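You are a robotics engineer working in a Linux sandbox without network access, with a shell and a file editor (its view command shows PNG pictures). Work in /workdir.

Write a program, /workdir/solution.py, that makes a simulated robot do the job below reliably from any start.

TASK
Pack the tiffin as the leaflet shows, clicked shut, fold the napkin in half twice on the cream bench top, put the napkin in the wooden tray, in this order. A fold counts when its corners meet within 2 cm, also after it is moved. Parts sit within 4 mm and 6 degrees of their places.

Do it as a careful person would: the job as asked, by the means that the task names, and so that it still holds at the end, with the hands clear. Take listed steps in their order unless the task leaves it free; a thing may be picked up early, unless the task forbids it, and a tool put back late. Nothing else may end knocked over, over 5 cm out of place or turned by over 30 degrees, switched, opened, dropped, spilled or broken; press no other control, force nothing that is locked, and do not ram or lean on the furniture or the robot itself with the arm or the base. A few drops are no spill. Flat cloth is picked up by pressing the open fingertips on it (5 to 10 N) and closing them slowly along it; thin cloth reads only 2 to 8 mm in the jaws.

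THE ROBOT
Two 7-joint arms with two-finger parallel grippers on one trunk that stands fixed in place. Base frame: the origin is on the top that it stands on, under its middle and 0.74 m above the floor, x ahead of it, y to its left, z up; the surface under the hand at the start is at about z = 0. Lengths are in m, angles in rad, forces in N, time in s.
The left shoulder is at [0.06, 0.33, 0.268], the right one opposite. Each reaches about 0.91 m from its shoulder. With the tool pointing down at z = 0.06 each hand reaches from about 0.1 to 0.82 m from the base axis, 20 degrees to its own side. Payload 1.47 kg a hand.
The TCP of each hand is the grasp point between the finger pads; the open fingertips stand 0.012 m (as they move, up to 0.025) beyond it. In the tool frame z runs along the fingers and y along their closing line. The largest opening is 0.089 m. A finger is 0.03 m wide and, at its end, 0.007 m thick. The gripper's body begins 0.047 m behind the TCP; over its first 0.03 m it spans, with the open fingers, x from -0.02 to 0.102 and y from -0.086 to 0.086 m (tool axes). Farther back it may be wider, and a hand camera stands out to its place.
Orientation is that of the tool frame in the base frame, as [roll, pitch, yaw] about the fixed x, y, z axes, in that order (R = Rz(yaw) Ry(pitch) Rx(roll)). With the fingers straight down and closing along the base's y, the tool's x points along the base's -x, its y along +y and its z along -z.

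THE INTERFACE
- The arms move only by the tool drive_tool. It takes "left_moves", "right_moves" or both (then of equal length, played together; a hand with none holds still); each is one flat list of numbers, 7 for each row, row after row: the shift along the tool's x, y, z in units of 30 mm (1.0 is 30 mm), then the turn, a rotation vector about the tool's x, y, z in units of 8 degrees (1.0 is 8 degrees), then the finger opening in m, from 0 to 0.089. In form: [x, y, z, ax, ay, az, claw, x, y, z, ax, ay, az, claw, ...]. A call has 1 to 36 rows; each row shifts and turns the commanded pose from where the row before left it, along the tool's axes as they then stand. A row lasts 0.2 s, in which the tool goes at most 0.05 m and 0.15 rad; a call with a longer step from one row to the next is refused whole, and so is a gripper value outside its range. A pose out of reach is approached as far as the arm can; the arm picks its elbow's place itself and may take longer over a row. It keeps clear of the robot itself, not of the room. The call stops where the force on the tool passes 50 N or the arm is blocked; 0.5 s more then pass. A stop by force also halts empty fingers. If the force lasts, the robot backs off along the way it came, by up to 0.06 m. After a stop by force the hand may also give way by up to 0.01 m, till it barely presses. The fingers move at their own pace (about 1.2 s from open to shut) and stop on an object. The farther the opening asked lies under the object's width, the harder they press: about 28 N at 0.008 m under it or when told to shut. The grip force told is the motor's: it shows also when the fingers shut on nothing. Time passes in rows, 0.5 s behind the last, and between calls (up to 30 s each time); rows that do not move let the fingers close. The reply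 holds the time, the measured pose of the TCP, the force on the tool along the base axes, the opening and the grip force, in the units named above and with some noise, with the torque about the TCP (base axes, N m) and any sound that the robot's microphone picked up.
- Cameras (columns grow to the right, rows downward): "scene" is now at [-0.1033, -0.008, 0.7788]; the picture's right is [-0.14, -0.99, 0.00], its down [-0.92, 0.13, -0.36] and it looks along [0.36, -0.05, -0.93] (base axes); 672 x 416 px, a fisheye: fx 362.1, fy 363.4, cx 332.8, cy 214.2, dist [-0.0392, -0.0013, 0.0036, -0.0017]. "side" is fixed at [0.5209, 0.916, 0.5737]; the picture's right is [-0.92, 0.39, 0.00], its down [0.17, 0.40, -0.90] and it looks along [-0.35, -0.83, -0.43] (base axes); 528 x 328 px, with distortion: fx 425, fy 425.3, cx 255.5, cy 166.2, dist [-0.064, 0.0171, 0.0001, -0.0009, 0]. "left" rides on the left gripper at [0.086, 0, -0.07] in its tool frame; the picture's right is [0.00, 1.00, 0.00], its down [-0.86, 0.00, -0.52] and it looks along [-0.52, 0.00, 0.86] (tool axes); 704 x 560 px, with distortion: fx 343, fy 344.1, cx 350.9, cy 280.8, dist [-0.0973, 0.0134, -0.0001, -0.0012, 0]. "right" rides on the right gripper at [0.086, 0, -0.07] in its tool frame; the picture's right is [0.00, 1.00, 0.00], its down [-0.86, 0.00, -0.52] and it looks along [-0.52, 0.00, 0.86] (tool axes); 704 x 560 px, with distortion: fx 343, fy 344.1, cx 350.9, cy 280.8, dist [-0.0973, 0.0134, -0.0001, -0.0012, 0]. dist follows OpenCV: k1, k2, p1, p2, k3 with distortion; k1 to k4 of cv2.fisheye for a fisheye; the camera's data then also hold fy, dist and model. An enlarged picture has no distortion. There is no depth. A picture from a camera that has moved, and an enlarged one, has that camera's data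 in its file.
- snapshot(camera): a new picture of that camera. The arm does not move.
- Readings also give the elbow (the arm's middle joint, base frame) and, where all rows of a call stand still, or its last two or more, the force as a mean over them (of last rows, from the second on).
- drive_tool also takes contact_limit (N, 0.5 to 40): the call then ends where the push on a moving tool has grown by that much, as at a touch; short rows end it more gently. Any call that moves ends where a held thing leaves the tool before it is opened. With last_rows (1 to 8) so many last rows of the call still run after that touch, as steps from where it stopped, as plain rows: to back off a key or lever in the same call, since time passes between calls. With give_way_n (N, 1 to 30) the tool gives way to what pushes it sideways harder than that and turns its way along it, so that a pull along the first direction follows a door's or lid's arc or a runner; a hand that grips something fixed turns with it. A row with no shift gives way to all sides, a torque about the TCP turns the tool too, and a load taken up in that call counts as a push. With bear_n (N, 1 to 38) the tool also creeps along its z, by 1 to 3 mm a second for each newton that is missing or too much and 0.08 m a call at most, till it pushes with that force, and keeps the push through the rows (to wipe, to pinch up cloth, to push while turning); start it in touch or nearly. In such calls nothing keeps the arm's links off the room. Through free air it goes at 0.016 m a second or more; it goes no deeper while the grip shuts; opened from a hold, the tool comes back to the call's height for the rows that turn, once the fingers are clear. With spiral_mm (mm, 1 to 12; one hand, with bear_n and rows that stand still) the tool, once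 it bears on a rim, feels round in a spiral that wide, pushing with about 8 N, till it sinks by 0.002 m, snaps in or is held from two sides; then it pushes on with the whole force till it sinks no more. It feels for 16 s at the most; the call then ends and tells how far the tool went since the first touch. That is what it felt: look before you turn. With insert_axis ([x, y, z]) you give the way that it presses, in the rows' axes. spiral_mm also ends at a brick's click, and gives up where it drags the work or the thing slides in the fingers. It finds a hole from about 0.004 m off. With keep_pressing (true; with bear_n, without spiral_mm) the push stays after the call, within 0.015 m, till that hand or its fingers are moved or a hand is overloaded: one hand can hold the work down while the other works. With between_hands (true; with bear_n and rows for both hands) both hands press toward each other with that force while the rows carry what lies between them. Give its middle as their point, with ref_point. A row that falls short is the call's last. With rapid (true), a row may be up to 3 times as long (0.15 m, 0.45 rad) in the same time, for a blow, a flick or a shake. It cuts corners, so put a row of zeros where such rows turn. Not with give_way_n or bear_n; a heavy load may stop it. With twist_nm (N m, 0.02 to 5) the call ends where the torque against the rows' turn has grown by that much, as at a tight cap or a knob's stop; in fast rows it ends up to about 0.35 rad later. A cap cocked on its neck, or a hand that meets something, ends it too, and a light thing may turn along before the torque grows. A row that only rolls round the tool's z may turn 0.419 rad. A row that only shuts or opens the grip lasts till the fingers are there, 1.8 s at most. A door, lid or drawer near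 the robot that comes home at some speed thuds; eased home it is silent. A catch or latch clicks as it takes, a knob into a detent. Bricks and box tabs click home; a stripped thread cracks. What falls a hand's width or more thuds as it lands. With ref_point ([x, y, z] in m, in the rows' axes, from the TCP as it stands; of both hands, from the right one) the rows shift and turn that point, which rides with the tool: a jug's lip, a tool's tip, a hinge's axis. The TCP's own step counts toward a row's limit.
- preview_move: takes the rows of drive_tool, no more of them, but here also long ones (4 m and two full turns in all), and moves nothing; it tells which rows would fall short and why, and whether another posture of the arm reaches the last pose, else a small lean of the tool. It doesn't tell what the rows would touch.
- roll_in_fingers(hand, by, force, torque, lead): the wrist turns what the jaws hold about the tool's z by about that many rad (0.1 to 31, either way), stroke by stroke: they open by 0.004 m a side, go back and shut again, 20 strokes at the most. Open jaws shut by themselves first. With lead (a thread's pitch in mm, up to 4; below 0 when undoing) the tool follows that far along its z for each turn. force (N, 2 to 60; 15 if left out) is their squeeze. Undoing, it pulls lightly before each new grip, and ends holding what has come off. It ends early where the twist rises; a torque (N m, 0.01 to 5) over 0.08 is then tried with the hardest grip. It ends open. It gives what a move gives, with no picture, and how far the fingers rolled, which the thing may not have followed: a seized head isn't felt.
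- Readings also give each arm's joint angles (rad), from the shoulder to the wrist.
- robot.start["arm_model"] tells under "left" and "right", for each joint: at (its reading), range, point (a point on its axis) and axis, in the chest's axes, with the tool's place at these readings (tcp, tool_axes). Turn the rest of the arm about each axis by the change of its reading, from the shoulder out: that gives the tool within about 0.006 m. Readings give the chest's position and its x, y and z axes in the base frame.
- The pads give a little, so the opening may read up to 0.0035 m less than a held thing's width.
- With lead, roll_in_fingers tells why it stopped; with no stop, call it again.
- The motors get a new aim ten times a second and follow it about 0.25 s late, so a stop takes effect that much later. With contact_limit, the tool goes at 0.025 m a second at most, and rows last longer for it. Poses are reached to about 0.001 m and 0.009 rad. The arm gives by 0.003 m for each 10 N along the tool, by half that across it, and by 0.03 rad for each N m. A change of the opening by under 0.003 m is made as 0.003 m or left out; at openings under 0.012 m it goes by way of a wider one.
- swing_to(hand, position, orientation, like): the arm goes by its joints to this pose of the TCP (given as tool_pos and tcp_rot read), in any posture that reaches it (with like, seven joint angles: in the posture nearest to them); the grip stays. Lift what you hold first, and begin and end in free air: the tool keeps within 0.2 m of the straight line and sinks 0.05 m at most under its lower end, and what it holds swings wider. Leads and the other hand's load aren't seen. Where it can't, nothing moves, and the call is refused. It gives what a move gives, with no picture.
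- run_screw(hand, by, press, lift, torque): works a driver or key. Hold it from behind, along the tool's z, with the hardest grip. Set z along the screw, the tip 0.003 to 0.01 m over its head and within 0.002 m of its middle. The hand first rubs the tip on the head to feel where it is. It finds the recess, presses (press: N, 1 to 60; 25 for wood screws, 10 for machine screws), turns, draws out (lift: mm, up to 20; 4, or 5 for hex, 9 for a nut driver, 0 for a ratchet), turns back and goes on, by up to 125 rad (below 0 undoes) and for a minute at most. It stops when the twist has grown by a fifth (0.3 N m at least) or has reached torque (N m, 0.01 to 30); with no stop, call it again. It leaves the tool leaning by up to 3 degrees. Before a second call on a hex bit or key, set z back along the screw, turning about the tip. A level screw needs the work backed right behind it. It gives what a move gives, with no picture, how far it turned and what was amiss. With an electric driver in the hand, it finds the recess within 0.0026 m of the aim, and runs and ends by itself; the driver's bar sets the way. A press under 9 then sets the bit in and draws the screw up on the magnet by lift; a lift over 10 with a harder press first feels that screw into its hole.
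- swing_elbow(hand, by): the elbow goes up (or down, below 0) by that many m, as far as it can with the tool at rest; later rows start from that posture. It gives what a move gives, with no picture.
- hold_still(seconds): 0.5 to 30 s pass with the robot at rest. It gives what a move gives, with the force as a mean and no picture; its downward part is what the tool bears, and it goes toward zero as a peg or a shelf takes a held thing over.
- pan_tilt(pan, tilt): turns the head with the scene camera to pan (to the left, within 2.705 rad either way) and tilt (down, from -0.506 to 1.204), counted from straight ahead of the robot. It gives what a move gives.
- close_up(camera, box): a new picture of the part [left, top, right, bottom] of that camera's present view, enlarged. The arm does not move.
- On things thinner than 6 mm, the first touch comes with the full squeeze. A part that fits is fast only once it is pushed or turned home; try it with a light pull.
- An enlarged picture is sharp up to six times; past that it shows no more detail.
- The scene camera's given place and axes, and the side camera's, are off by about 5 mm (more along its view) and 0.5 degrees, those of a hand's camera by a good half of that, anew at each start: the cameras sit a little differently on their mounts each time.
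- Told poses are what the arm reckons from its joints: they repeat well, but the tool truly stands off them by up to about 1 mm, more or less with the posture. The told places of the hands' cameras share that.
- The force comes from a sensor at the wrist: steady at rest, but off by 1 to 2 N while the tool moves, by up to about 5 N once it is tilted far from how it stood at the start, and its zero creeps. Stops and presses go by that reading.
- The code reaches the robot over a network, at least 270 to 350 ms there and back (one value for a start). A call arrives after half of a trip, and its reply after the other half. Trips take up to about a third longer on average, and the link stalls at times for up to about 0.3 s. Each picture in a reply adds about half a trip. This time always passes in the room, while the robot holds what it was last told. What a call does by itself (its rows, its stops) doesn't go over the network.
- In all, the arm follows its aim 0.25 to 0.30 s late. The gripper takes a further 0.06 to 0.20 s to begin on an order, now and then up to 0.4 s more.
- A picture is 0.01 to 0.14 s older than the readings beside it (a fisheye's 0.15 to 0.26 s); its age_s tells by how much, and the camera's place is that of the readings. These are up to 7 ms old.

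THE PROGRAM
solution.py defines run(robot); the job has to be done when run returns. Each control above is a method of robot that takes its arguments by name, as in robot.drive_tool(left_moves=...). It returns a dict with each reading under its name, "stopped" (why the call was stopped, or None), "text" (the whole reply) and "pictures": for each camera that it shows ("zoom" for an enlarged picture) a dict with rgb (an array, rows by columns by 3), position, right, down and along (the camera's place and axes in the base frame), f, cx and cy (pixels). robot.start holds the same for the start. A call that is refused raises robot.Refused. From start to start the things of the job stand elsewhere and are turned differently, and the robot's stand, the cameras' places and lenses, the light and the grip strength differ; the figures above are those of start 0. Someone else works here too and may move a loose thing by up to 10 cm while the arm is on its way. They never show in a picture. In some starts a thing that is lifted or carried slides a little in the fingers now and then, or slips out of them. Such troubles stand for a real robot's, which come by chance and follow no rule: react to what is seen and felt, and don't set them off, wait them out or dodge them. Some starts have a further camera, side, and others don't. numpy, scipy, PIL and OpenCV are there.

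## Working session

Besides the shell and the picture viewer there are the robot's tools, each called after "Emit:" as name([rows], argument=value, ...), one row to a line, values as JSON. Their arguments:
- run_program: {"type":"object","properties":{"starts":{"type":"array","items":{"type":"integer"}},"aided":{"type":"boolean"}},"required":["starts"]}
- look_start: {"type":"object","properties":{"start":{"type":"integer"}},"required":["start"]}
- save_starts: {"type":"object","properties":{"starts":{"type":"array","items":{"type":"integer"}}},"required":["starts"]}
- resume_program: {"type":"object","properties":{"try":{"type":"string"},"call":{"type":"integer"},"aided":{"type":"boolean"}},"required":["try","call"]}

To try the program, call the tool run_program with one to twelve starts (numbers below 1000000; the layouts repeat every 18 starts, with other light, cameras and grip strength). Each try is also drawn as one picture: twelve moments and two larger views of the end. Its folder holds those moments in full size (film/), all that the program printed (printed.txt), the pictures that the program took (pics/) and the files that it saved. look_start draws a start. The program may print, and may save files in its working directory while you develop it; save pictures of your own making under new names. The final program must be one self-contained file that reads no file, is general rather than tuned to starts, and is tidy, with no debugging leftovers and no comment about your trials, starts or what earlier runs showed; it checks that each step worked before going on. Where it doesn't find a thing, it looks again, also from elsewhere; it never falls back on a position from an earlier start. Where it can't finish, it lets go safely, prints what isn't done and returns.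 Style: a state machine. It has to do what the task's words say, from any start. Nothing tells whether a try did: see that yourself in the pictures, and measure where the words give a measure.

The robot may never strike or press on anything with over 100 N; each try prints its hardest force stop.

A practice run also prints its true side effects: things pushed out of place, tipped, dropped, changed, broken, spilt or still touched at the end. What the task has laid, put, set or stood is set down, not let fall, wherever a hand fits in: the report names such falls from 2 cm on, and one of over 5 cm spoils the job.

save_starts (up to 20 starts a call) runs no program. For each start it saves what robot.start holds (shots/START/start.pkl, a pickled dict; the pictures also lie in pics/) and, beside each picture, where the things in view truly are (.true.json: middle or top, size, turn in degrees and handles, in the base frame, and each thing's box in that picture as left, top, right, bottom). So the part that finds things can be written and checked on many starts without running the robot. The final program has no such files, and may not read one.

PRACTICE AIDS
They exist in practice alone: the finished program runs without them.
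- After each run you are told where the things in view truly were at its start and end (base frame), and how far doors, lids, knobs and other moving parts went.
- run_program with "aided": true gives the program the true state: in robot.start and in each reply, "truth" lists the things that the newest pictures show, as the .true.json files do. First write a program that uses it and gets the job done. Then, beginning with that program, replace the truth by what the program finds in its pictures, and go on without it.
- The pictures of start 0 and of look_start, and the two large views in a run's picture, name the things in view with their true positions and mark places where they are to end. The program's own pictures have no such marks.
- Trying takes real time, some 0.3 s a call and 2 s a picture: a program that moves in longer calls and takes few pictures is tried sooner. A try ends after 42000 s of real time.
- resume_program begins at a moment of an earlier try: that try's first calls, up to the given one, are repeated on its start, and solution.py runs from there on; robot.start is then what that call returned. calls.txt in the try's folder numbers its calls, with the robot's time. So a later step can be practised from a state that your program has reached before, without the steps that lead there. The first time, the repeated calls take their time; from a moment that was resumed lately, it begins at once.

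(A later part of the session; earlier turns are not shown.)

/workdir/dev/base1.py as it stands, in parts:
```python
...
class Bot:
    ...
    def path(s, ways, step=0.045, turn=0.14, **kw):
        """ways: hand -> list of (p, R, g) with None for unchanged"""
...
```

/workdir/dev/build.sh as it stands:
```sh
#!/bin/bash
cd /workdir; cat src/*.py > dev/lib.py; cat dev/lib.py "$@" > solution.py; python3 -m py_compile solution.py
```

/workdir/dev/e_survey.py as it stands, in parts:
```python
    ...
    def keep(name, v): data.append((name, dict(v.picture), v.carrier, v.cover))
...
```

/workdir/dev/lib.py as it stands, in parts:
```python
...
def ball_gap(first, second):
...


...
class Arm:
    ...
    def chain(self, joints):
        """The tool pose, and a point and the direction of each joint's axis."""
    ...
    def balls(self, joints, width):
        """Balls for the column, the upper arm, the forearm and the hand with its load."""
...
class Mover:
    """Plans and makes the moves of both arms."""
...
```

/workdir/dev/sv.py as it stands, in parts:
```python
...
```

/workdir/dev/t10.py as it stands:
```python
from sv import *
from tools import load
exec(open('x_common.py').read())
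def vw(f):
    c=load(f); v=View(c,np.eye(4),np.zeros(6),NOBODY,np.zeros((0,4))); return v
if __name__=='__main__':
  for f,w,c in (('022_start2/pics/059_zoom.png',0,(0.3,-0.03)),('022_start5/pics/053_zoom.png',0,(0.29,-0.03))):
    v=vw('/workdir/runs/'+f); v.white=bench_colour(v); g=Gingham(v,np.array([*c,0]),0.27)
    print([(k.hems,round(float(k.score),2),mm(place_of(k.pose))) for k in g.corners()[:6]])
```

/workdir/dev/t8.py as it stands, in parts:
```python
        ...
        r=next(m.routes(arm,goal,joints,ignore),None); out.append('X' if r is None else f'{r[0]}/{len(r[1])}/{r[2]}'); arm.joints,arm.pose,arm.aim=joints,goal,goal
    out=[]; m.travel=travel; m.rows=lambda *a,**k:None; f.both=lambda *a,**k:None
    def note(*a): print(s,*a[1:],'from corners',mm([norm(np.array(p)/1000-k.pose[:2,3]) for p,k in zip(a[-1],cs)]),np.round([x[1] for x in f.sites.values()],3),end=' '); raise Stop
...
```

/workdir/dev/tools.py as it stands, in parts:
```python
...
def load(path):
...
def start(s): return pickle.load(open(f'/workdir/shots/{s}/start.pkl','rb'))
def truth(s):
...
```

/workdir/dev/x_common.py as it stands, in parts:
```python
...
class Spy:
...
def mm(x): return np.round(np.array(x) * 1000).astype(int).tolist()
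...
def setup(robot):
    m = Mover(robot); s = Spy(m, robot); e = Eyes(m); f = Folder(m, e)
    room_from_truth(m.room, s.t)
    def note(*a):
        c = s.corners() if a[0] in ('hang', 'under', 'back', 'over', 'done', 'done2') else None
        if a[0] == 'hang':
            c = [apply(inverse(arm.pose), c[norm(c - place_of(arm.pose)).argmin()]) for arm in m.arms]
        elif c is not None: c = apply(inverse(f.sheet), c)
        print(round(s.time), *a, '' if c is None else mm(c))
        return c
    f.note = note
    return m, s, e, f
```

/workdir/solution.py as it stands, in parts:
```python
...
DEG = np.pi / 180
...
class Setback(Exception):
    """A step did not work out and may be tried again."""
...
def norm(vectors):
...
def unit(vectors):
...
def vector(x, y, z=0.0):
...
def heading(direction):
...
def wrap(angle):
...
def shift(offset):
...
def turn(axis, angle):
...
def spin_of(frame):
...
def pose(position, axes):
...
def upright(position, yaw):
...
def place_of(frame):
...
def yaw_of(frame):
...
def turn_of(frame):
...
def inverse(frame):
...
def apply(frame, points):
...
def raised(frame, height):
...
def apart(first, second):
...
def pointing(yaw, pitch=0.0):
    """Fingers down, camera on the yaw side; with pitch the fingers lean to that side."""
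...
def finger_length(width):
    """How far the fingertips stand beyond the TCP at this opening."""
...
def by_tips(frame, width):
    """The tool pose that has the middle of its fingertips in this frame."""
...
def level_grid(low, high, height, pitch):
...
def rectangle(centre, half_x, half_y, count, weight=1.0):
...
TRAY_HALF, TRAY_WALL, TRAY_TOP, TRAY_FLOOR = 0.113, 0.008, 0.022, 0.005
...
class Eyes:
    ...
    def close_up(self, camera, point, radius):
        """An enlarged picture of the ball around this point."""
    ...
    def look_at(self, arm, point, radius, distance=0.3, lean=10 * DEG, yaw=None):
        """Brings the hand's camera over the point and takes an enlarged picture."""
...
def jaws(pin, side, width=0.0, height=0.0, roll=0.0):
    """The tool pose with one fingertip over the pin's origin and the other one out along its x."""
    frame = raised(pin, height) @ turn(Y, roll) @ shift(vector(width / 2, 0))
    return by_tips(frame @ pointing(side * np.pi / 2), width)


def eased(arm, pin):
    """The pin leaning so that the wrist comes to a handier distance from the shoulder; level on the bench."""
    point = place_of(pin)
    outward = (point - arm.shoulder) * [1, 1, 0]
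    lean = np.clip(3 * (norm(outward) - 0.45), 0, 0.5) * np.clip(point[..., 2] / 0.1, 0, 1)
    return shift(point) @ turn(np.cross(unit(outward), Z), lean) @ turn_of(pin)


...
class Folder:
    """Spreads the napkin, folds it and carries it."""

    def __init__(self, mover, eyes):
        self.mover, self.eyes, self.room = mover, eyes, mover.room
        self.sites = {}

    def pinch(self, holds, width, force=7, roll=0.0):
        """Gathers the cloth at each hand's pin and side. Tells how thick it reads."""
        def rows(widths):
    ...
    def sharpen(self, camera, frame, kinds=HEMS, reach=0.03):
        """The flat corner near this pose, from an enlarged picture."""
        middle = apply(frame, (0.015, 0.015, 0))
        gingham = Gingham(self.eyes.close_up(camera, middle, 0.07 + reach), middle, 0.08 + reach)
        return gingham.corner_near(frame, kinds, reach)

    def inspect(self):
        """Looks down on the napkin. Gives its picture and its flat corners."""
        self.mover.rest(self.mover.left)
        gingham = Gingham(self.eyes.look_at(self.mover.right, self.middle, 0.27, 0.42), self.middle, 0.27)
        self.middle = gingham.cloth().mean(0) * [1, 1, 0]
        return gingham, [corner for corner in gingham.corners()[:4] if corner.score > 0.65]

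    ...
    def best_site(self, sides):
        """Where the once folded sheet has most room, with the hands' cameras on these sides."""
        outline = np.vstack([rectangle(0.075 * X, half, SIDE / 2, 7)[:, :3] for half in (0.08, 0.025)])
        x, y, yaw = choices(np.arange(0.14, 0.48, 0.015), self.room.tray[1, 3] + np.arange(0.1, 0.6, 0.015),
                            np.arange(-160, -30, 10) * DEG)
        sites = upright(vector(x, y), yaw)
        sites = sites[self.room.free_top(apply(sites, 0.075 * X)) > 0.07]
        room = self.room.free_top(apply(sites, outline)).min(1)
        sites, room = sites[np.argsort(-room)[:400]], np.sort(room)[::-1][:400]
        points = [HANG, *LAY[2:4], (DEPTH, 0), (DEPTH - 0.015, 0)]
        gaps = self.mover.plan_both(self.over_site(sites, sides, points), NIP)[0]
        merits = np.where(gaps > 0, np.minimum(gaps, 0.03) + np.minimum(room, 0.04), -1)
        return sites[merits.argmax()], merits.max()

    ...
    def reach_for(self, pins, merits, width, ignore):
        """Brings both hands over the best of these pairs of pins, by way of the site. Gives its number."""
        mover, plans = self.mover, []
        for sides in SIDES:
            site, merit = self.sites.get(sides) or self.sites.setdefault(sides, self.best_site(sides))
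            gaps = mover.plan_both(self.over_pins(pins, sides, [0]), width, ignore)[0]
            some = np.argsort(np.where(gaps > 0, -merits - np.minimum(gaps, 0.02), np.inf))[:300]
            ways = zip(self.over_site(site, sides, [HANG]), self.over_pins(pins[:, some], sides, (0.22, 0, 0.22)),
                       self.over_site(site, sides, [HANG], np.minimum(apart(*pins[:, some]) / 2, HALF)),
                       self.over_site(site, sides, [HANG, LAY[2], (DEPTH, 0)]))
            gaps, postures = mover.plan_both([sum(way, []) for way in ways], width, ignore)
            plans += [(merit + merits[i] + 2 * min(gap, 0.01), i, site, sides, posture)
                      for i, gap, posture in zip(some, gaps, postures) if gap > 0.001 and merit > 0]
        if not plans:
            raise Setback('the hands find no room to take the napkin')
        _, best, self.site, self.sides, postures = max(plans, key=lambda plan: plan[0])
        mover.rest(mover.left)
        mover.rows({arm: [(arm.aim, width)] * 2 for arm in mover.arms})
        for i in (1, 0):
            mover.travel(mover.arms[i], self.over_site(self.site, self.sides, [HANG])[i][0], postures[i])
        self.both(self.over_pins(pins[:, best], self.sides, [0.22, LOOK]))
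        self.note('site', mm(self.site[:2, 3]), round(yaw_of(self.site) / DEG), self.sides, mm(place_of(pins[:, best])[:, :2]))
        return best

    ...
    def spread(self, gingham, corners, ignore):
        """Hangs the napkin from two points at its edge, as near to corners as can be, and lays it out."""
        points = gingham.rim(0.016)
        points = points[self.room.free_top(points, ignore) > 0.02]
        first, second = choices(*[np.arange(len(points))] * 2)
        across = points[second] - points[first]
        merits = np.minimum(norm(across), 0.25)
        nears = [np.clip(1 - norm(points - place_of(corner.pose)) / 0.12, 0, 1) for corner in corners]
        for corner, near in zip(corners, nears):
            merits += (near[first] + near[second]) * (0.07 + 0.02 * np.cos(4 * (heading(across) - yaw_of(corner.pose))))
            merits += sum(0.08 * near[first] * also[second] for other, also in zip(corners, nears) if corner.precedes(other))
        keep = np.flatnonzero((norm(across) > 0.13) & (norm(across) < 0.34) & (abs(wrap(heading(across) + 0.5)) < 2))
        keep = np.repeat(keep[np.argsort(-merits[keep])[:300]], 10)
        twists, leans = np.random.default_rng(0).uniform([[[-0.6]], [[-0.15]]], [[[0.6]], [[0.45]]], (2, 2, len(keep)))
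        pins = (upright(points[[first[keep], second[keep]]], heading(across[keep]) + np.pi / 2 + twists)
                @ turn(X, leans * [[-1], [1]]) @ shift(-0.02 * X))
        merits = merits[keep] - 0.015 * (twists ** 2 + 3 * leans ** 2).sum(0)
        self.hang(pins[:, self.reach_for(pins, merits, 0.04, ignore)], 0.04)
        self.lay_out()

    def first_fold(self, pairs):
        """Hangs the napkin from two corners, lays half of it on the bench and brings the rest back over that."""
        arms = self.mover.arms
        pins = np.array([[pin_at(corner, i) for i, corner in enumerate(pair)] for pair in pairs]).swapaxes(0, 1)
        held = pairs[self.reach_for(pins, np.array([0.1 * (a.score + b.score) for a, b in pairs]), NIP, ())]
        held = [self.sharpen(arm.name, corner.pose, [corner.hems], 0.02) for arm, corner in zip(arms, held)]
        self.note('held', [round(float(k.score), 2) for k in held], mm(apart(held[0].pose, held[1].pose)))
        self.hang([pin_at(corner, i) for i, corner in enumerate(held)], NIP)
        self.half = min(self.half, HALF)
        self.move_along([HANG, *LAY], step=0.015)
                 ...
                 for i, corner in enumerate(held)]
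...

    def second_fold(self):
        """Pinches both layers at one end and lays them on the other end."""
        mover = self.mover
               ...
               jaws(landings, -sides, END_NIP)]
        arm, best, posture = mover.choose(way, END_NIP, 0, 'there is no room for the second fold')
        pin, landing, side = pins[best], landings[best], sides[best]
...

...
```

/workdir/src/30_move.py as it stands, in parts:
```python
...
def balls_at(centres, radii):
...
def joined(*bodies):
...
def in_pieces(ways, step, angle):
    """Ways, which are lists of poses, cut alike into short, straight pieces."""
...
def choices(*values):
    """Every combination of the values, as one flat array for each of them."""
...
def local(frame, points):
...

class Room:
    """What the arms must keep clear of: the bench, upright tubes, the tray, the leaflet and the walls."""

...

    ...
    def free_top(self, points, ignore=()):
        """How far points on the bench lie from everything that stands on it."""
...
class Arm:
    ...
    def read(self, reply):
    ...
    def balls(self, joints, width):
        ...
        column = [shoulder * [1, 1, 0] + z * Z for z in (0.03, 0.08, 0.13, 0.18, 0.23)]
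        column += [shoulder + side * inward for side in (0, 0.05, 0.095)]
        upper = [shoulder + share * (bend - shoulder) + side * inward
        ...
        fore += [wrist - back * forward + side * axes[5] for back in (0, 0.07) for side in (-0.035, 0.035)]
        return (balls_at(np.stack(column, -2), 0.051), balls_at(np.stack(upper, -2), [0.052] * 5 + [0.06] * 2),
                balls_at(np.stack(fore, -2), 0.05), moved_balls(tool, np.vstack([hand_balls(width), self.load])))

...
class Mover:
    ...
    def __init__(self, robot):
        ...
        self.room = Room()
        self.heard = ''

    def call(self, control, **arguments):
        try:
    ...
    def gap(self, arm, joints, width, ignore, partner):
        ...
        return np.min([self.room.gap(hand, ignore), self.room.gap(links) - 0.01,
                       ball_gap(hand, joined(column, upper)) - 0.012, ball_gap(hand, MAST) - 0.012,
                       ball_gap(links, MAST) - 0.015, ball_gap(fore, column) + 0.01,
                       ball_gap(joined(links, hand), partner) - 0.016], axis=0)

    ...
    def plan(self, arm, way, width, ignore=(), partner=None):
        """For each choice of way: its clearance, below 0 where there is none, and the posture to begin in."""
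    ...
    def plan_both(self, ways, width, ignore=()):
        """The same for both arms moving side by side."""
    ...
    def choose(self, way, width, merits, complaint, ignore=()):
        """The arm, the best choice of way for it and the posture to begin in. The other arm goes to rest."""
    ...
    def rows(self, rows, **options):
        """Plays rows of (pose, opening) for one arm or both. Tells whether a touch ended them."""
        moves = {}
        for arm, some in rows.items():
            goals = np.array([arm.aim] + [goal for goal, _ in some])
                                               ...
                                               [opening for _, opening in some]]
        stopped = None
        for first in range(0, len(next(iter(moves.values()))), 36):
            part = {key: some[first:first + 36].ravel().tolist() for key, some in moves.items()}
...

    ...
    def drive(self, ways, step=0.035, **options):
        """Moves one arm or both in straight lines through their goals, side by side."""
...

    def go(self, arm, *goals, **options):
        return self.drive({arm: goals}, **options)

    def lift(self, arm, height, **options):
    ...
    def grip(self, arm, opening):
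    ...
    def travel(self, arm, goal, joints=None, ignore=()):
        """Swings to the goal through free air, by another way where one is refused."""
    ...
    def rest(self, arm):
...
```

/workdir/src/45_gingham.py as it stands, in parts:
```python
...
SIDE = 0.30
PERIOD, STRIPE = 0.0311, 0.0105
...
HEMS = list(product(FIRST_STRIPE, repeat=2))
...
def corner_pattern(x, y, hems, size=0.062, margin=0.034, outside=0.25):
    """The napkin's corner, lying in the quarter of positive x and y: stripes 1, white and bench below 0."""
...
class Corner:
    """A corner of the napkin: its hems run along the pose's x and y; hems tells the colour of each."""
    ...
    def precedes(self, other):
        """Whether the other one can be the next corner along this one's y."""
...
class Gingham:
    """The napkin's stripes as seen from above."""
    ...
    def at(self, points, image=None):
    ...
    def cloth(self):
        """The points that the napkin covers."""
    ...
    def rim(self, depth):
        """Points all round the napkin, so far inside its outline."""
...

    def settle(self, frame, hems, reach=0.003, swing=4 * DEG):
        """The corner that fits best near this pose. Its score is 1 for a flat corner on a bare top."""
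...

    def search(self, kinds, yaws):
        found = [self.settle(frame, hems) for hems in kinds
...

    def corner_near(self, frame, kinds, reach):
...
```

View /workdir/v/a.png

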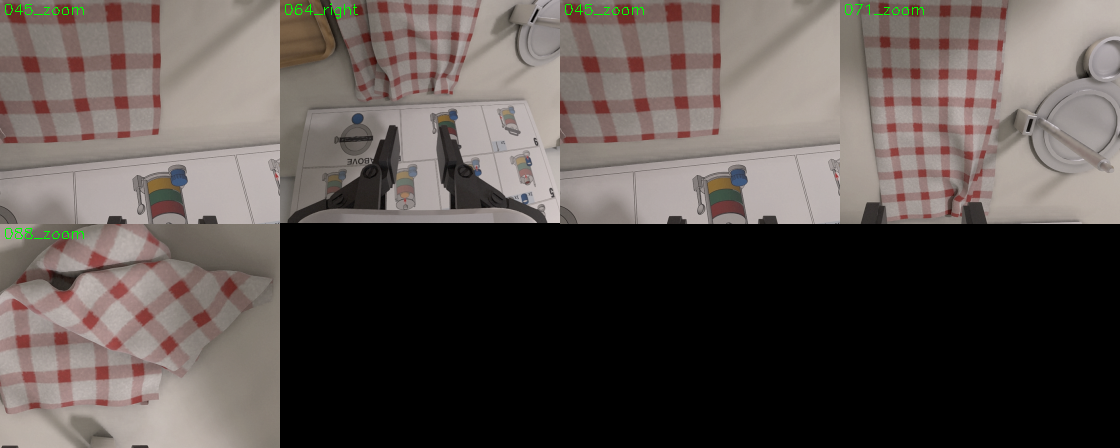

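```bash
cd /workdir
cat dev/e_keep.py | head -20; cat > dev/t15.py <<'EOF'
from t10 import *
class Rb: pass
rb=Rb(); rb.start=start(1); m=Mover(rb)
L=np.array([1.29,0.082,0.131,2.129,-0.072,0.606,-1.662]); R=np.array([1.389,-0.611,-0.962,2.417,-0.511,1.189,-2.396])
a=m.left.balls(L,0); b=m.right.balls(R,0)
print(np.array([[ball_gap(x,y) for y in b] for x in a]).round(3))
t,p,ax=m.right.chain(R); print(p.round(3), ax[1], m.right.sense); t,p,ax=m.left.chain(L); print(p.round(3)[3:], t[:3,:4].round(2))
EOF
cd dev && python3 t15.py; grep -h "would" ../runs/023_start{0,6,10}/printed.txt | cut -c1-200 | head
```

```text
import pickle
def run(robot):
    m, s, e, f = setup(robot)
    rng = np.random.default_rng(START); data = []
    for arm, sg in ((m.left, 1), (m.right, -1)):
        m.rest(m.other(arm))
        for n in range(14):
            try: m.travel(arm, shift((rng.uniform(.22, .35), sg * rng.uniform(-.1, .3), rng.uniform(.25, .32))) @ pointing(rng.uniform(-3, 3), rng.uniform(-.3, .3)))
            except Setback as x: continue
            for k in range(16):
                to = (rng.uniform(-.02, .14), sg * rng.uniform(-.3, .4), rng.uniform(.03, .3))
                goal = shift(to) @ turn_of(arm.aim)
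                goals = np.array([blend(arm.aim, goal, a) for a in np.linspace(0, 1, 37)]); steps = inverse(goals[:-1]) @ goals[1:]
                r = robot.preview_move(**{arm.name + '_moves': np.c_[place_of(steps) / 0.03, spin_of(steps) / (8 * DEG), [arm.opening] * 36].ravel().tolist()})
                data.append((arm.name, arm.joints, m.other(arm).joints, goals, r['text']))
        m.rest(arm)
    pickle.dump(data, open('keep.pkl', 'wb'))
    print(len(data)); print(data[0][-1][:500])
[[0.514 0.548 0.562 0.536]
 [0.512 0.535 0.454 0.467]
 [0.201 0.219 0.159 0.194]
 [0.059 0.115 0.125 0.1  ]]
[[ 0.06  -0.33   0.268]
 [ 0.06  -0.33   0.268]
 [ 0.03  -0.495  0.508]
 [ 0.076 -0.479  0.525]
 [ 0.352 -0.274  0.451]
 [ 0.352 -0.274  0.451]
 [ 0.404 -0.223  0.352]] [-0.984  0.181  0.   ] 1.0
[[ 0.074  0.255  0.556]
 [ 0.121 -0.062  0.414]
 [ 0.121 -0.062  0.414]
 [ 0.135 -0.165  0.346]] [[-1.    0.    0.08  0.15]
 [-0.02  0.95 -0.31 -0.21]
 [-0.08 -0.31 -0.95  0.2 ]]
```

```bash
cd /workdir && python3 - <<'EOF'
import pickle,re,collections
d=pickle.load(open('runs/024_start1/keep.pkl','rb'))
c=collections.Counter(re.sub(r'[-\d.]+','#',x[-1])[:150] for x in d)
for k,n in c.most_common(5): print(n,repr(k))
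print([x[-1][:300] for x in d if 'short' not in x[-1]][:1])
EOF
grep -v "^\[" runs/023_start0/printed.txt | cut -c1-120 | head -4;  grep -v "^\[" runs/023_start10/printed.txt | cut -c1-120 | head -2; python3 - <<'EOF'
import sys; sys.path.insert(0,'/workdir/dev')
from tools import *
for s in range(18):
    t=truth(s); k=t['tiffin carrier']; tr=t.get('napkin tray')
    print(s, np.round(k['centre'][:2],2), round(k['yaw']), tr and np.round(tr['top'][:2],2), tr and round(tr['yaw']), np.round(t['leaflet']['centre'][:2],2), end=' | ' if s%2==0 else '\n')
EOF
```

```text
160 'every row is in reach'
7 "left hand would fall short: row #, #, #, #, #, #, #, #, # (row #: the arm would meet the robot's body; short by # m and # rad; no clear posture reache"
6 "right hand would fall short: row #, #, #, #, #, #, #, #, #, #, #, #, #, #, #, #, #, #, #, #, #, #, #, #, # (row #: the arm would meet the robot's body"
5 "left hand would fall short: row #, #, #, #, #, #, #, #, #, #, #, #, #, #, # (row #: the arm would meet the robot's body; short by # m and # rad; no cl"
5 'left hand would fall short: row #, #, #, # (row #: the arm would meet the other arm; short by # m and # rad; no clear posture reaches the last pose fr'
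['every row is in reach']
31 site [320, -200] -120 (1, 1) [[319, -183], [441, -319]] 
53 hang [0.002 0.002] True 0.1361 [[30, 2, 17], [10, 32, 27]]
Traceback (most recent call last):
34 site [275, -103] -90 (1, 1) [[325, -114], [462, -223]] 
57 hang [0.002 0.002] True 0.1336 [[13, 31, 28], [-28, 5, 33]]
0 [ 0.34 -0.1 ] -47 [ 0.31 -0.56] -101 [ 0.59 -0.28] | 1 [0.27 0.03] -91 [ 0.32 -0.45] -84 [ 0.6  -0.18]
2 [0.33 0.18] -31 [ 0.32 -0.23] -88 [0.6  0.01] | 3 [0.33 0.2 ] -71 [ 0.33 -0.22] -90 [0.59 0.01]
4 [0.33 0.01] 55 [ 0.31 -0.45] -92 [ 0.59 -0.15] | 5 [0.27 0.19] -104 [ 0.33 -0.22] -88 [0.62 0.08]
6 [ 0.32 -0.08] 115 [ 0.26 -0.61] -93 [ 0.58 -0.26] | 7 [0.37 0.22] 174 [ 0.33 -0.26] -90 [0.6  0.06]
8 [0.31 0.25] 177 [ 0.32 -0.22] -90 [0.58 0.04] | 9 [0.36 0.21] -26 [ 0.31 -0.25] -102 [0.59 0.  ]
10 [0.36 0.01] -10 [ 0.31 -0.43] -84 [ 0.6  -0.19] | 11 [0.32 0.01] -7 [ 0.31 -0.46] -82 [ 0.6  -0.09]
12 [0.38 0.  ] 0 [ 0.33 -0.45] -89 [ 0.59 -0.12] | 13 [0.37 0.22] 0 [ 0.32 -0.26] -91 [0.6  0.05]
14 [0.32 0.2 ] -96 [ 0.31 -0.24] -87 [0.59 0.02] | 15 [0.36 0.23] 69 [ 0.31 -0.2 ] -80 [0.58 0.03]
16 [0.35 0.18] -24 [ 0.32 -0.25] -92 [0.58 0.04] | 17 [0.31 0.25] -102 [ 0.26 -0.18] -85 [0.56 0.06]
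```

```bash
cd /workdir && python3 - <<'EOF'
import re
p='src/30_move.py'; s=open(p).read()
s=s.replace("for side in (0, 0.05, 0.095)]","for side in (-0.04, 0, 0.05, 0.095)]")
s=s.replace("""        return (balls_at(np.stack(column, -2), 0.051), balls_at""","""        return (balls_at(np.stack(column, -2), 0.051), balls_at""")
s=s.replace("ball_gap(hand, joined(column, upper)) - 0.012,","ball_gap(hand, joined(column, upper)) - 0.02,")
s=s.replace("""                       ball_gap(joined(links, hand), partner) - 0.016], axis=0)""","""                       ball_gap(joined(links, hand), partner) - 0.016,
                       ball_gap(hand, np.r_[self.other(arm).shoulder, self.aloof][None])], axis=0)""")
s=s.replace("""        self.heard = ''

""","""        self.heard, self.aloof = '', 0.125

""",1)
old=s[s.index("        moves = {}\n        for arm, some in rows.items():"):s.index("        stopped = None\n")]
s=s.replace(old,"        moves = as_moves(rows)\n")
s=s.replace("""class Room:""","""def as_moves(rows):
    \"\"\"Each arm's rows of (pose, opening) in the robot's own form.\"\"\"
    moves = {}
    for arm, some in rows.items():
        goals = np.array([arm.aim] + [goal for goal, _ in some])
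        steps = inverse(goals[:-1]) @ goals[1:]
        moves[arm.name + '_moves'] = np.c_[place_of(steps) / 0.03, spin_of(steps) / (8 * DEG),
                                           [opening for _, opening in some]]
    return moves


class Room:""")
s=s.replace("""    def go(self, arm""","""    def allows(self, ways):
        \"\"\"Asks the robot whether it can go these ways.\"\"\"
        fine = in_pieces([[arm.aim, *way] for arm, way in ways.items()], 0.1, 0.6)
        moves = as_moves({arm: [(goal, arm.opening) for goal in way[1:37]] for arm, way in zip(ways, fine)})
        reply = self.call('preview_move', **{key: some.ravel().tolist() for key, some in moves.items()})
        return 'fall short' not in reply['text']

    def go(self, arm""")
open(p,'w').write(s)

p='src/45_gingham.py'; s=open(p).read()
old=s[s.index("    def settle("):s.index("    def search(")]
new='''    def slide(self, frame, own, weights, reach, swing):
        """The pose near this one at which the weighted points gather the most, and that sum."""
        shifts = level_grid((-reach, -reach), (reach * 1.01, reach * 1.01), 0, reach / 3).reshape(-1, 1, 3)
        frames = frame @ turn(Z, np.linspace(-swing, swing, 7))
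        scores = self.at(apply(frames, own)[:, None] + shifts) @ weights
        turned, shifted = np.unravel_index(scores.argmax(), scores.shape)
        return shift(shifts[shifted, 0]) @ frames[turned], scores.max()

    def settle(self, frame, hems):
        """The corner that fits best near this pose. Its score is 1 for a flat corner on a bare top."""
        own = level_grid((-0.034, -0.034), (0.062, 0.062), 0, 0.0013).reshape(-1, 3)
        weights, seen = corner_pattern(own[:, 0], own[:, 1], hems), self.at(apply(frame, own), self.seen) > 0.5
        parts = [seen & part for part in (weights == 1, weights == -1, (own[:, :2] < -0.003).any(1))]
        weights = sum(factor * part / max(part.sum(), 600) for factor, part in zip((1, -1, -2), parts))
        frame, score = self.slide(frame, own, weights, 0.003, 4 * DEG)
        return Corner(frame, hems, score)

    def face(self, frame, hems):
        """The top layer's corner near this pose, by its stripes alone. Its score is that of its least flat patch."""
        own = level_grid((0.001, 0.001), (2 * PERIOD, 2 * PERIOD), 0, 0.0013).reshape(-1, 3)
        signs = corner_pattern(own[:, 0], own[:, 1], hems, size=1)
        for reach, swing in ((0.014, 12 * DEG), (0.004, 3 * DEG)):
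            frame = self.slide(frame, own, signs - signs.mean(), reach, swing)[0]
        values, patches = self.at(apply(frame, own)), (own[:, :2] // PERIOD) @ [1, 2]
        return Corner(frame, hems, min(values[(patches == i) & (signs > 0)].mean()
                                       - values[(patches == i) & (signs < 0)].mean() for i in range(4)))

    def overhang(self, corner):
        """How far the lower layers stand out beyond the two hems of this corner."""
        x, y, _ = local(corner.pose, self.cloth())
        return np.array([-np.quantile(np.r_[one[abs(other - 0.02) < 0.03], 0.05], 0.005)
                         for one, other in ((x, y), (y, x))])

'''
s=s.replace(old,new); open(p,'w').write(s)
EOF
cat > src/60_napkin.py <<'EOF'

# ------------------------------------------------------ folding the napkin
# A hem's frame lies in its middle, with x across the cloth. A pin is the place of the inner
# fingertip, with x out toward the hem. Ways are rows of (across, height, roll) in a hem's frame.

CORNERS = upright((0, -SIDE / 2), 0), upright((0, SIDE / 2), -np.pi / 2)
SIDES = (-1, -1), (1, 1), (1, -1)
DEPTH, HALF, NIP = 0.035, 0.13, 0.028
END_DEPTH, END_INSET, END_NIP = 0.026, 0.062, 0.042
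CREASE_DEPTH, CREASE_NIP = 0.032, 0.05
HANG = (-0.06, 0.3)
LAY = [(0.15, 0.17), (0.15, 0.125)]
BACK = (0.12, 0.1)
LAND = [(0.06, 0.07, -0.25), (0.027, 0.04, -0.45), (0.027, 0.025, -0.45), (DEPTH, 0.008, -0.45), (DEPTH, 0.005)]
STOW = [(0.19, 0.17), (0.185, 0.135), (0.045, 0.025), (CREASE_DEPTH, 0.012)]


def pin_on(hem, across, height=0.0, roll=0.0, aside=0.0):
    return hem @ upright(vector(across, aside, height), np.pi) @ turn(Y, roll)


def pin_at(corner, index):
    """Where to pinch a corner that is to become a hem's first or second."""
    return pin_on(raised(corner.pose, -corner.pose[2, 3]) @ inverse(CORNERS[index]), DEPTH, aside=(2 * index - 1) * HALF)


def hem_between(first, second):
    return upright((first + second) * [0.5, 0.5, 0], heading(second - first) - np.pi / 2)


def jaws(pin, side, width=0.0, height=0.0, roll=0.0):
    """The tool pose with one fingertip over the pin's origin and the other one out along its x."""
    frame = raised(pin, height) @ turn(Y, roll) @ shift(vector(width / 2, 0))
    return by_tips(frame @ pointing(side * np.pi / 2), width)


def eased(arm, pin):
    """The pin leaning so that the wrist comes to a handier distance from the shoulder; level on the bench."""
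    point = place_of(pin)
    outward = (point - arm.shoulder) * [1, 1, 0]
    lean = np.clip(3 * (norm(outward) - 0.45), 0, 0.5) * np.clip(point[..., 2] / 0.1 - 0.4, 0, 1)
    return shift(point) @ turn(np.cross(unit(outward), Z), lean) @ turn_of(pin)


class Folder:
    """Spreads the napkin, folds it and carries it."""

    def __init__(self, mover, eyes):
        self.mover, self.eyes, self.room = mover, eyes, mover.room
        self.sites = {}

    def press(self, holds, widths, force, roll=0.0):
        """Bears on the cloth at each hand's pin and side while the outer finger moves through the widths."""
        self.mover.drive({arm: [jaws(*hold, widths[0], 0.006, roll)] for arm, hold in holds.items()}, step=0.015)
        widths = [widths[0]] * 7 + widths + [widths[-1]] * 2
        self.mover.rows({arm: [(jaws(*hold, width, 0.006, roll), width) for width in widths]
                         for arm, hold in holds.items()}, bear_n=force)

    def pinch(self, holds, width, roll=0.0):
        self.mover.drive({arm: [jaws(*hold, width, 0.03, roll)] for arm, hold in holds.items()}, step=0.02)
        self.press(holds, [*np.linspace(width, 0.012, int(width / 0.004)), 0], 7.5, roll)
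        self.mover.rows({arm: [(jaws(*hold, 0, 0.008, roll), 0)] * 3 for arm, hold in holds.items()})
        self.note('w', [arm.width for arm in holds])
        if min(arm.width for arm in holds) < 0.001:
            raise Setback('the fingers closed on no cloth')

    def sharpen(self, camera, frame, kinds, reach):
        """The flat corner near this pose, from an enlarged picture."""
        middle = apply(frame, (0.015, 0.015, 0))
        gingham = Gingham(self.eyes.close_up(camera, middle, 0.07 + reach), middle, 0.08 + reach)
        return gingham.corner_near(frame, kinds, reach)

    def look_down(self, point, radius, distance, height=0.002):
        self.mover.rest(self.mover.left)
        view = self.eyes.look_at(self.mover.right, point, radius, distance)
        return Gingham(view, point, radius, height)

    def inspect(self):
        """Looks down on the napkin. Gives its picture and its flat corners."""
        gingham = self.look_down(self.middle, 0.27, 0.42)
        self.middle = gingham.cloth().mean(0) * [1, 1, 0]
        return gingham, [corner for corner in gingham.corners()[:4] if corner.score > 0.65]

    def over_site(self, site, sides, points, half=HALF):
        """Both arms' ways along the points, so far to either side of the site's middle."""
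        splay = np.maximum(HALF - half, 0) / 0.15
        return [[jaws(eased(arm, pin_on(site, *point, aside=end * half) @ turn(X, end * splay)), side)
                 for point in points] for arm, end, side in zip(self.mover.arms, (-1, 1), sides)]

    def over_pins(self, pins, sides, heights):
        return [[jaws(eased(arm, raised(pin, height)), side, NIP) for height in heights]
                for arm, pin, side in zip(self.mover.arms, pins, sides)]

    def best_site(self, sides):
        """Where the once folded sheet has most room, with the hands' cameras on these sides."""
        outline = np.vstack([rectangle(0.075 * X, half, SIDE / 2, 7)[:, :3] for half in (0.08, 0.025)])
        run_up = vector(-0.05, np.linspace(-0.15, 0.15, 11))
        x, y, yaw = choices(np.arange(0.14, 0.48, 0.015), self.room.tray[1, 3] + np.arange(0.1, 0.6, 0.015),
                            np.arange(-160, -30, 10) * DEG)
        sites = upright(vector(x, y), yaw)
        sites = sites[self.room.free_top(apply(sites, 0.075 * X)) > 0.07]
        room = (np.minimum(self.room.free_top(apply(sites, outline)).min(1), 0.02)
                + 0.3 * np.minimum(self.room.free_top(apply(sites, run_up)).min(1), 0.03))
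        sites, room = sites[np.argsort(-room)[:600]], np.sort(room)[::-1][:600]
        points = [HANG, *LAY, (0.16, 0.03), LAY[1], *LAND[1::2], (DEPTH - 0.015, 0)]
        gaps = self.mover.plan_both(self.over_site(sites, sides, points), NIP)[0]
        merits = np.where(gaps > 0, np.minimum(gaps, 0.02) + room + 0.02, -1)
        return sites[merits.argmax()], merits.max()

    def both(self, ways, **options):
        return self.mover.drive(dict(zip(self.mover.arms, ways)), **options)

    def round_trip(self, site, sides, pins):
        """Both arms' ways from the site to the pins, and back with the cloth."""
        ways = zip(self.over_site(site, sides, [HANG]), self.over_pins(pins, sides, (0.22, 0, 0.22)),
                   self.over_site(site, sides, [HANG], np.minimum(apart(*pins) / 2, HALF)),
                   self.over_site(site, sides, [HANG, *LAY, (DEPTH, 0.005)]))
        return [sum(way, []) for way in ways]

    def reach_for(self, pins, merits, width, ignore):
        """Brings both hands over the best of these pairs of pins, by way of the site. Gives its number."""
        mover, plans = self.mover, []
        for sides in SIDES:
            site, merit = self.sites.get(sides) or self.sites.setdefault(sides, self.best_site(sides))
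            gaps = mover.plan_both(self.over_pins(pins, sides, [0]), width + 0.006, ignore)[0]
            some = np.argsort(np.where(gaps > 0, -merits - np.minimum(gaps, 0.02), np.inf))[:300]
            gaps, postures = mover.plan_both(self.round_trip(site, sides, pins[:, some]), width, ignore)
            plans += [(merit + merits[i] + 3 * min(gap, 0.012), i, site, sides, posture)
                      for i, gap, posture in zip(some, gaps, postures) if gap > 0.002 and merit > 0]
        if not plans:
            raise Setback('the hands find no room to take the napkin')
        _, best, self.site, self.sides, postures = max(plans, key=lambda plan: plan[0])
        ways = self.round_trip(self.site, self.sides, pins[:, best])
        mover.rest(mover.left)
        mover.rows({arm: [(arm.aim, width)] * 2 for arm in mover.arms})
        for i in (1, 0):
            mover.travel(mover.arms[i], ways[i][0], postures[i])
        self.note('site', mm(self.site[:2, 3]), round(yaw_of(self.site) / DEG), self.sides, mm(place_of(pins[:, best])[:, :2]))
        if not mover.allows(dict(zip(mover.arms, ways))):
            mover.aloof, self.sites = mover.aloof + 0.015, {}
            raise Setback('the arms would get in each other\'s way')
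        self.both(self.over_pins(pins[:, best], self.sides, [0.22, 0.14]))
        return best

    def move_along(self, points, site=None, **options):
        return self.both(self.over_site(self.site if site is None else site, self.sides, points, self.half), **options)

    def hang(self, pins, width):
        """Pinches the napkin, lifts it over the site and draws it taut. Tells whether both hands hold it."""
        self.pinch(dict(zip(self.mover.arms, zip(pins, self.sides))), width)
        self.both(self.over_pins(pins, self.sides, [0.22]), step=0.03)
        self.half = min(apart(*pins) / 2, HALF - 0.01)
        self.move_along([HANG], step=0.03)
        self.half = HALF + 0.015
        taut = self.move_along([HANG], step=0.001, contact_limit=2.5)
        span = norm(np.subtract(*(apply(arm.pose, finger_length(0) * Z) for arm in self.mover.arms)))
        self.half = min(span / 2 - 0.002, HALF + 0.003)
        self.note('hang', taut, round(span / 2, 4))
        return taut

    def lay_out(self):
        """Lets the rest of the trailing napkin down behind its flat part."""
        self.move_along([(0.16, 0.03)], step=0.015)
        self.mover.rows({arm: [(arm.aim, 0.04)] * 3 for arm in self.mover.arms})
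        self.move_along([*LAY[::-1], HANG])
        self.middle = apply(self.site, 0.075 * X)

    def spread(self, gingham, corners, ignore):
        """Hangs the napkin from two points at its edge, as near to corners as can be, and lays it out."""
        points = gingham.rim(0.02)
        points = points[self.room.free_top(points, ignore) > 0.02]
        first, second = choices(*[np.arange(len(points))] * 2)
        across = points[second] - points[first]
        merits = np.minimum(norm(across), 0.25)
        nears = [np.clip(1 - norm(points - place_of(corner.pose)) / 0.12, 0, 1) for corner in corners]
        for corner, near in zip(corners, nears):
            merits += (near[first] + near[second]) * (0.07 + 0.02 * np.cos(4 * (heading(across) - yaw_of(corner.pose))))
            merits += sum(0.08 * near[first] * also[second] for other, also in zip(corners, nears) if corner.precedes(other))
        keep = np.flatnonzero((norm(across) > 0.13) & (norm(across) < 0.34) & (abs(wrap(heading(across) + 0.5)) < 2))
        keep = np.repeat(keep[np.argsort(-merits[keep])[:300]], 10)
        twists, leans = np.random.default_rng(0).uniform([[[-0.6]], [[-0.15]]], [[[0.6]], [[0.45]]], (2, 2, len(keep)))
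        pins = (upright(points[[first[keep], second[keep]]], heading(across[keep]) + np.pi / 2 + twists)
                @ turn(X, leans * [[-1], [1]]) @ shift(-0.018 * X))
        merits = merits[keep] - 0.02 * (twists ** 2 + 3 * leans ** 2).sum(0)
        self.hang(pins[:, self.reach_for(pins, merits, 0.036, ignore)], 0.036)
        self.move_along([HANG, *LAY], step=0.015)
        self.lay_out()

    def first_fold(self, pairs):
        """Hangs the napkin from two corners, lays half of it on the bench and brings the rest back over that."""
        arms = self.mover.arms
        pins = np.array([[pin_at(corner, i) for i, corner in enumerate(pair)] for pair in pairs]).swapaxes(0, 1)
        held = pairs[self.reach_for(pins, np.array([0.1 * (a.score + b.score) for a, b in pairs]), NIP, ())]
        held = [self.sharpen(arm.name, corner.pose, [corner.hems], 0.02) for arm, corner in zip(arms, held)]
        taut = self.hang([pin_at(corner, i) for i, corner in enumerate(held)], NIP)
        self.move_along([HANG, *LAY, BACK], step=0.015)
        kinds = [[kind for kind in HEMS if kind[i] != corner.hems[i] and kind[1 - i] == corner.hems[1 - i]]
                 for i, corner in enumerate(held)]
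        under = [self.sharpen(arm.name, self.site @ place, kind, 0.04) for arm, place, kind in zip(arms, CORNERS, kinds)]
        self.sheet = hem_between(*(place_of(corner.pose) for corner in under))
        self.note('under', [round(float(k.score), 2) for k in under], mm(apart(*[k.pose for k in under])), mm(apply(inverse(self.site), place_of(self.sheet)))[:2])
        if not taut or min(corner.score for corner in under) < 0.55:
            self.lay_out()
            raise Setback('the napkin did not lie flat for its first fold')
        self.move_along(LAND, self.sheet, step=0.012)
        self.note('back')
        self.press({arm: (pin_on(self.sheet, DEPTH, aside=end * self.half), side)
                    for arm, end, side in zip(arms, (-1, 1), self.sides)}, [0, 0.012, 0.016, 0.02, 0.024, NIP], 5)
        self.move_along([(DEPTH + 0.014 - NIP, 0.08), HANG], self.sheet)
        self.middle = apply(self.sheet, 0.075 * X)
        gingham = self.look_down(self.middle, 0.2, 0.32)
        self.tops = [gingham.face(low.pose, high.hems) for low, high in zip(under, held)]
        self.unders, overhangs = under, [gingham.overhang(top) for top in self.tops]
        self.note('done', [round(float(k.score), 2) for k in self.tops], mm(overhangs), mm([apply(inverse(self.sheet), place_of(k.pose))[:2] for k in self.tops]))

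    def take(self, way, pins, sides, width, roll, merits, complaint, ignore=()):
        """Sweeps the edge at the best of the pins into the fingers, to go on that way. Gives the arm and the choice."""
        way = [jaws(pins, sides, width, 0.1), jaws(pins, sides, width), *way]
        arm, best, posture = self.mover.choose(way, width, merits, complaint, ignore)
        self.mover.grip(arm, width)
        self.mover.travel(arm, way[0][best], posture)
        self.pinch({arm: (pins[best], sides[best])}, width, roll)
        return arm, best

    def second_fold(self):
        """Pinches both layers at one end and lays them on the other end."""
        corners = np.array([place_of(top.pose) + place_of(low.pose) for top, low in zip(self.tops, self.unders)]) / 2
        ends, sides = choices((0, 1), (1, -1))
        hems = upright(corners * [1, 1, 0], yaw_of(self.sheet)) @ upright(END_INSET * X, np.array([1, -1]) * np.pi / 2)
        pins, landings = pin_on(hems[ends], END_DEPTH), pin_on(hems[1 - ends], END_DEPTH)
        heights = np.sin(np.linspace(0, np.pi, 9)[1:])
        shares = (1 - np.cos(np.linspace(0, np.pi, 9)[1:])) / 2
        arc = [jaws(shift(share * (place_of(landings) - place_of(pins))) @ pins, sides, 0, 0.01 + 0.105 * height)
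               for share, height in zip(shares, heights)]
        arm, best = self.take(arc + [jaws(landings, -sides, 0.06, 0.01)], pins, sides, END_NIP, 2 * DEG, 0,
                              'there is no room for the second fold')
        self.mover.go(arm, *[goals[best] for goals in arc], step=0.015)
        self.note('over', arm.name, ends[best], sides[best])
        self.mover.rows({arm: [(arm.aim, width) for width in (0.02, 0.04, 0.06, 0.075, 0.075, 0.075)]})
        self.mover.lift(arm, 0.1)
        end = ends[best]
        self.crease = hems[1 - end] @ upright(SIDE / 2 * X, np.pi)
        self.middle = apply(self.crease, 0.075 * X)
        gingham = self.look_down(self.middle, 0.14, 0.28, 0.004)
        self.top = gingham.face(self.tops[1 - end].pose, self.unders[end].hems[::-1])
        self.note('done2', round(float(self.top.score), 2), mm(gingham.overhang(self.top)), mm(apply(inverse(self.sheet), place_of(self.top.pose))[:2]))
        x, y, _ = local(self.crease, gingham.cloth())
        self.crease = self.crease @ shift((np.quantile(x[abs(y) < 0.03], 0.005), 0))
        self.note('crease', mm(np.quantile(x[abs(y) < 0.03], 0.005)))

    def stow(self):
        """Takes the folded napkin by its thick crease and trails it into the tray."""
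        yaws, sides = choices(np.arange(4) * np.pi / 2, (1, -1))
        places = self.room.tray @ turn(Z, yaws) @ shift((-0.064, 0, TRAY_FLOOR))
        creases = np.broadcast_to(self.crease, places.shape)
        way = [jaws(pin_on(creases, *point), sides) for point in ((0.05, 0.07), (0.09, 0.18))]
        way += [jaws(pin_on(places, *point), sides) for point in STOW]
        arm, best = self.take(way + [jaws(pin_on(places, CREASE_DEPTH), sides, 0.04, 0.012)], pin_on(creases, CREASE_DEPTH),
                              sides, CREASE_NIP, 2.5 * DEG, -0.004 * abs(wrap(yaw_of(places) - yaw_of(creases))),
                              'there is no way to the tray')
        self.mover.go(arm, *[goals[best] for goals in way[:3]], step=0.025)
        self.note('hung', arm.name)
        self.mover.go(arm, *[goals[best] for goals in way[3:]], step=0.012)
        pin = pin_on(places[best], *STOW[-1])
        self.mover.rows({arm: [(jaws(pin, sides[best], width), width) for width in (0.012, 0.025, 0.04, 0.04, 0.04)]})
        self.mover.lift(arm, 0.1)
        self.middle = apply(places[best], 0.075 * X)
        gingham = self.look_down(self.middle, 0.14, 0.28, TRAY_FLOOR + 0.004)
        top = gingham.face(places[best] @ inverse(self.crease) @ self.top.pose, self.top.hems)
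        self.note('done3', round(float(top.score), 2), mm(gingham.overhang(top)))
EOF
python3 - <<'EOF'
p='/workdir/dev/x_common.py'; s=open(p).read()
old=s[s.index("    def note(*a):"):s.index("    f.note = note")]
s=s.replace(old,'''    def note(*a):
        c = s.corners() if a[0] in ('back', 'over', 'done', 'done2', 'hung', 'done3') else None
        if c is not None:
            c = apply(inverse(f.sheet), c)
            if a[0] in ('hung', 'done3'): c = c - c.mean(0)
        print(*a, *([] if c is None else [str(mm(c)).replace(' ', '')]), *([mm(spread(c))] if a[0] in ('done2', 'done3') else []), end='\\n' if a[0] in ('done', 'done2', 'done3') else '; ')
        return c
''')
open(p,'w').write(s)
EOF
cat > dev/e_fold.py <<'EOF'
import traceback
def run(robot):
  m, s, e, f = setup(robot)
  f.middle = np.array(s.t['napkin']['centre']) * [1, 1, 0]
  for n in range(4):
    try:
        g, cs = f.inspect(); K = np.array(s.t['napkin']['own_corners'])
        print(round(s.time), [(round(float(k.score), 2), int(norm(K - place_of(k.pose)).argmin()), mm(norm(K - place_of(k.pose)).min())) for k in cs], end=' ')
        pairs = [(a, b) for a, b in product(cs, repeat=2) if a.precedes(b) and abs(apart(a.pose, b.pose) - 0.29) < 0.025]
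        if n and pairs:
            f.first_fold(pairs); f.second_fold(); f.stow(); return
        f.spread(g, cs, () if n else ['tiffin']); print()
    except Exception as x:
        print('EXC', [l.split('line ')[1] for l in traceback.format_exc().splitlines() if 'solution.py' in l][1:4], str(x)[:150])
        if not isinstance(x, Setback) or hasattr(f, 'tops') or min(a.opening for a in m.arms) < 0.01: return
        if max(a.pose[2, 3] for a in m.arms) < 0.2: return
EOF
dev/build.sh dev/x_common.py dev/e_fold.py; sed -i 's/m.rows=lambda/m.allows=lambda *a:True; m.rows=lambda/' dev/t8.py; cd dev; (python3 t8.py 0 6 1 & python3 t8.py 10 17 5; wait) 2>&1 | cut -c1-170
```

```text
0 the hands find no room to take the napkin
6 the hands find no room to take the napkin
1 [290, -99] -130 (-1, -1) [[327, -82], [455, -214]] from corners [47, 53] [ 0.047 -1.     0.025] ['0.0/1/0.0', '0.0/1/0.0', '0.0/1/0.0', '0.0/1/0.0', '0.0/1/0.0'] 8
10 [305, -73] -120 (-1, -1) [[367, -82], [451, -224]] from corners [69, 58] [0.049 0.042 0.042] ['0.0/1/0.0', '0.0/1/0.0', '0.0/1/0.0', '0.0/1/0.0', '0.0/1/0.0'] 10
17 [275, 127] -90 (-1, -1) [[281, 147], [412, 28]] from corners [68, 46] [ 0.047 -1.    -1.   ] ['0.0/2/0.0', '0.0/1/0.0', '0.0/2/0.0', '0.0/1/0.05', '0.0/1/0.05'] 9
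5 [305, 86] -90 (-1, -1) [[353, 120], [463, -15]] from corners [58, 45] [0.054 0.039 0.039] ['0.0/1/0.1', '0.0/1/0.0', '0.1/1/0.0', '0.0/1/0.0', '0.0/1/0.0'] 10
```

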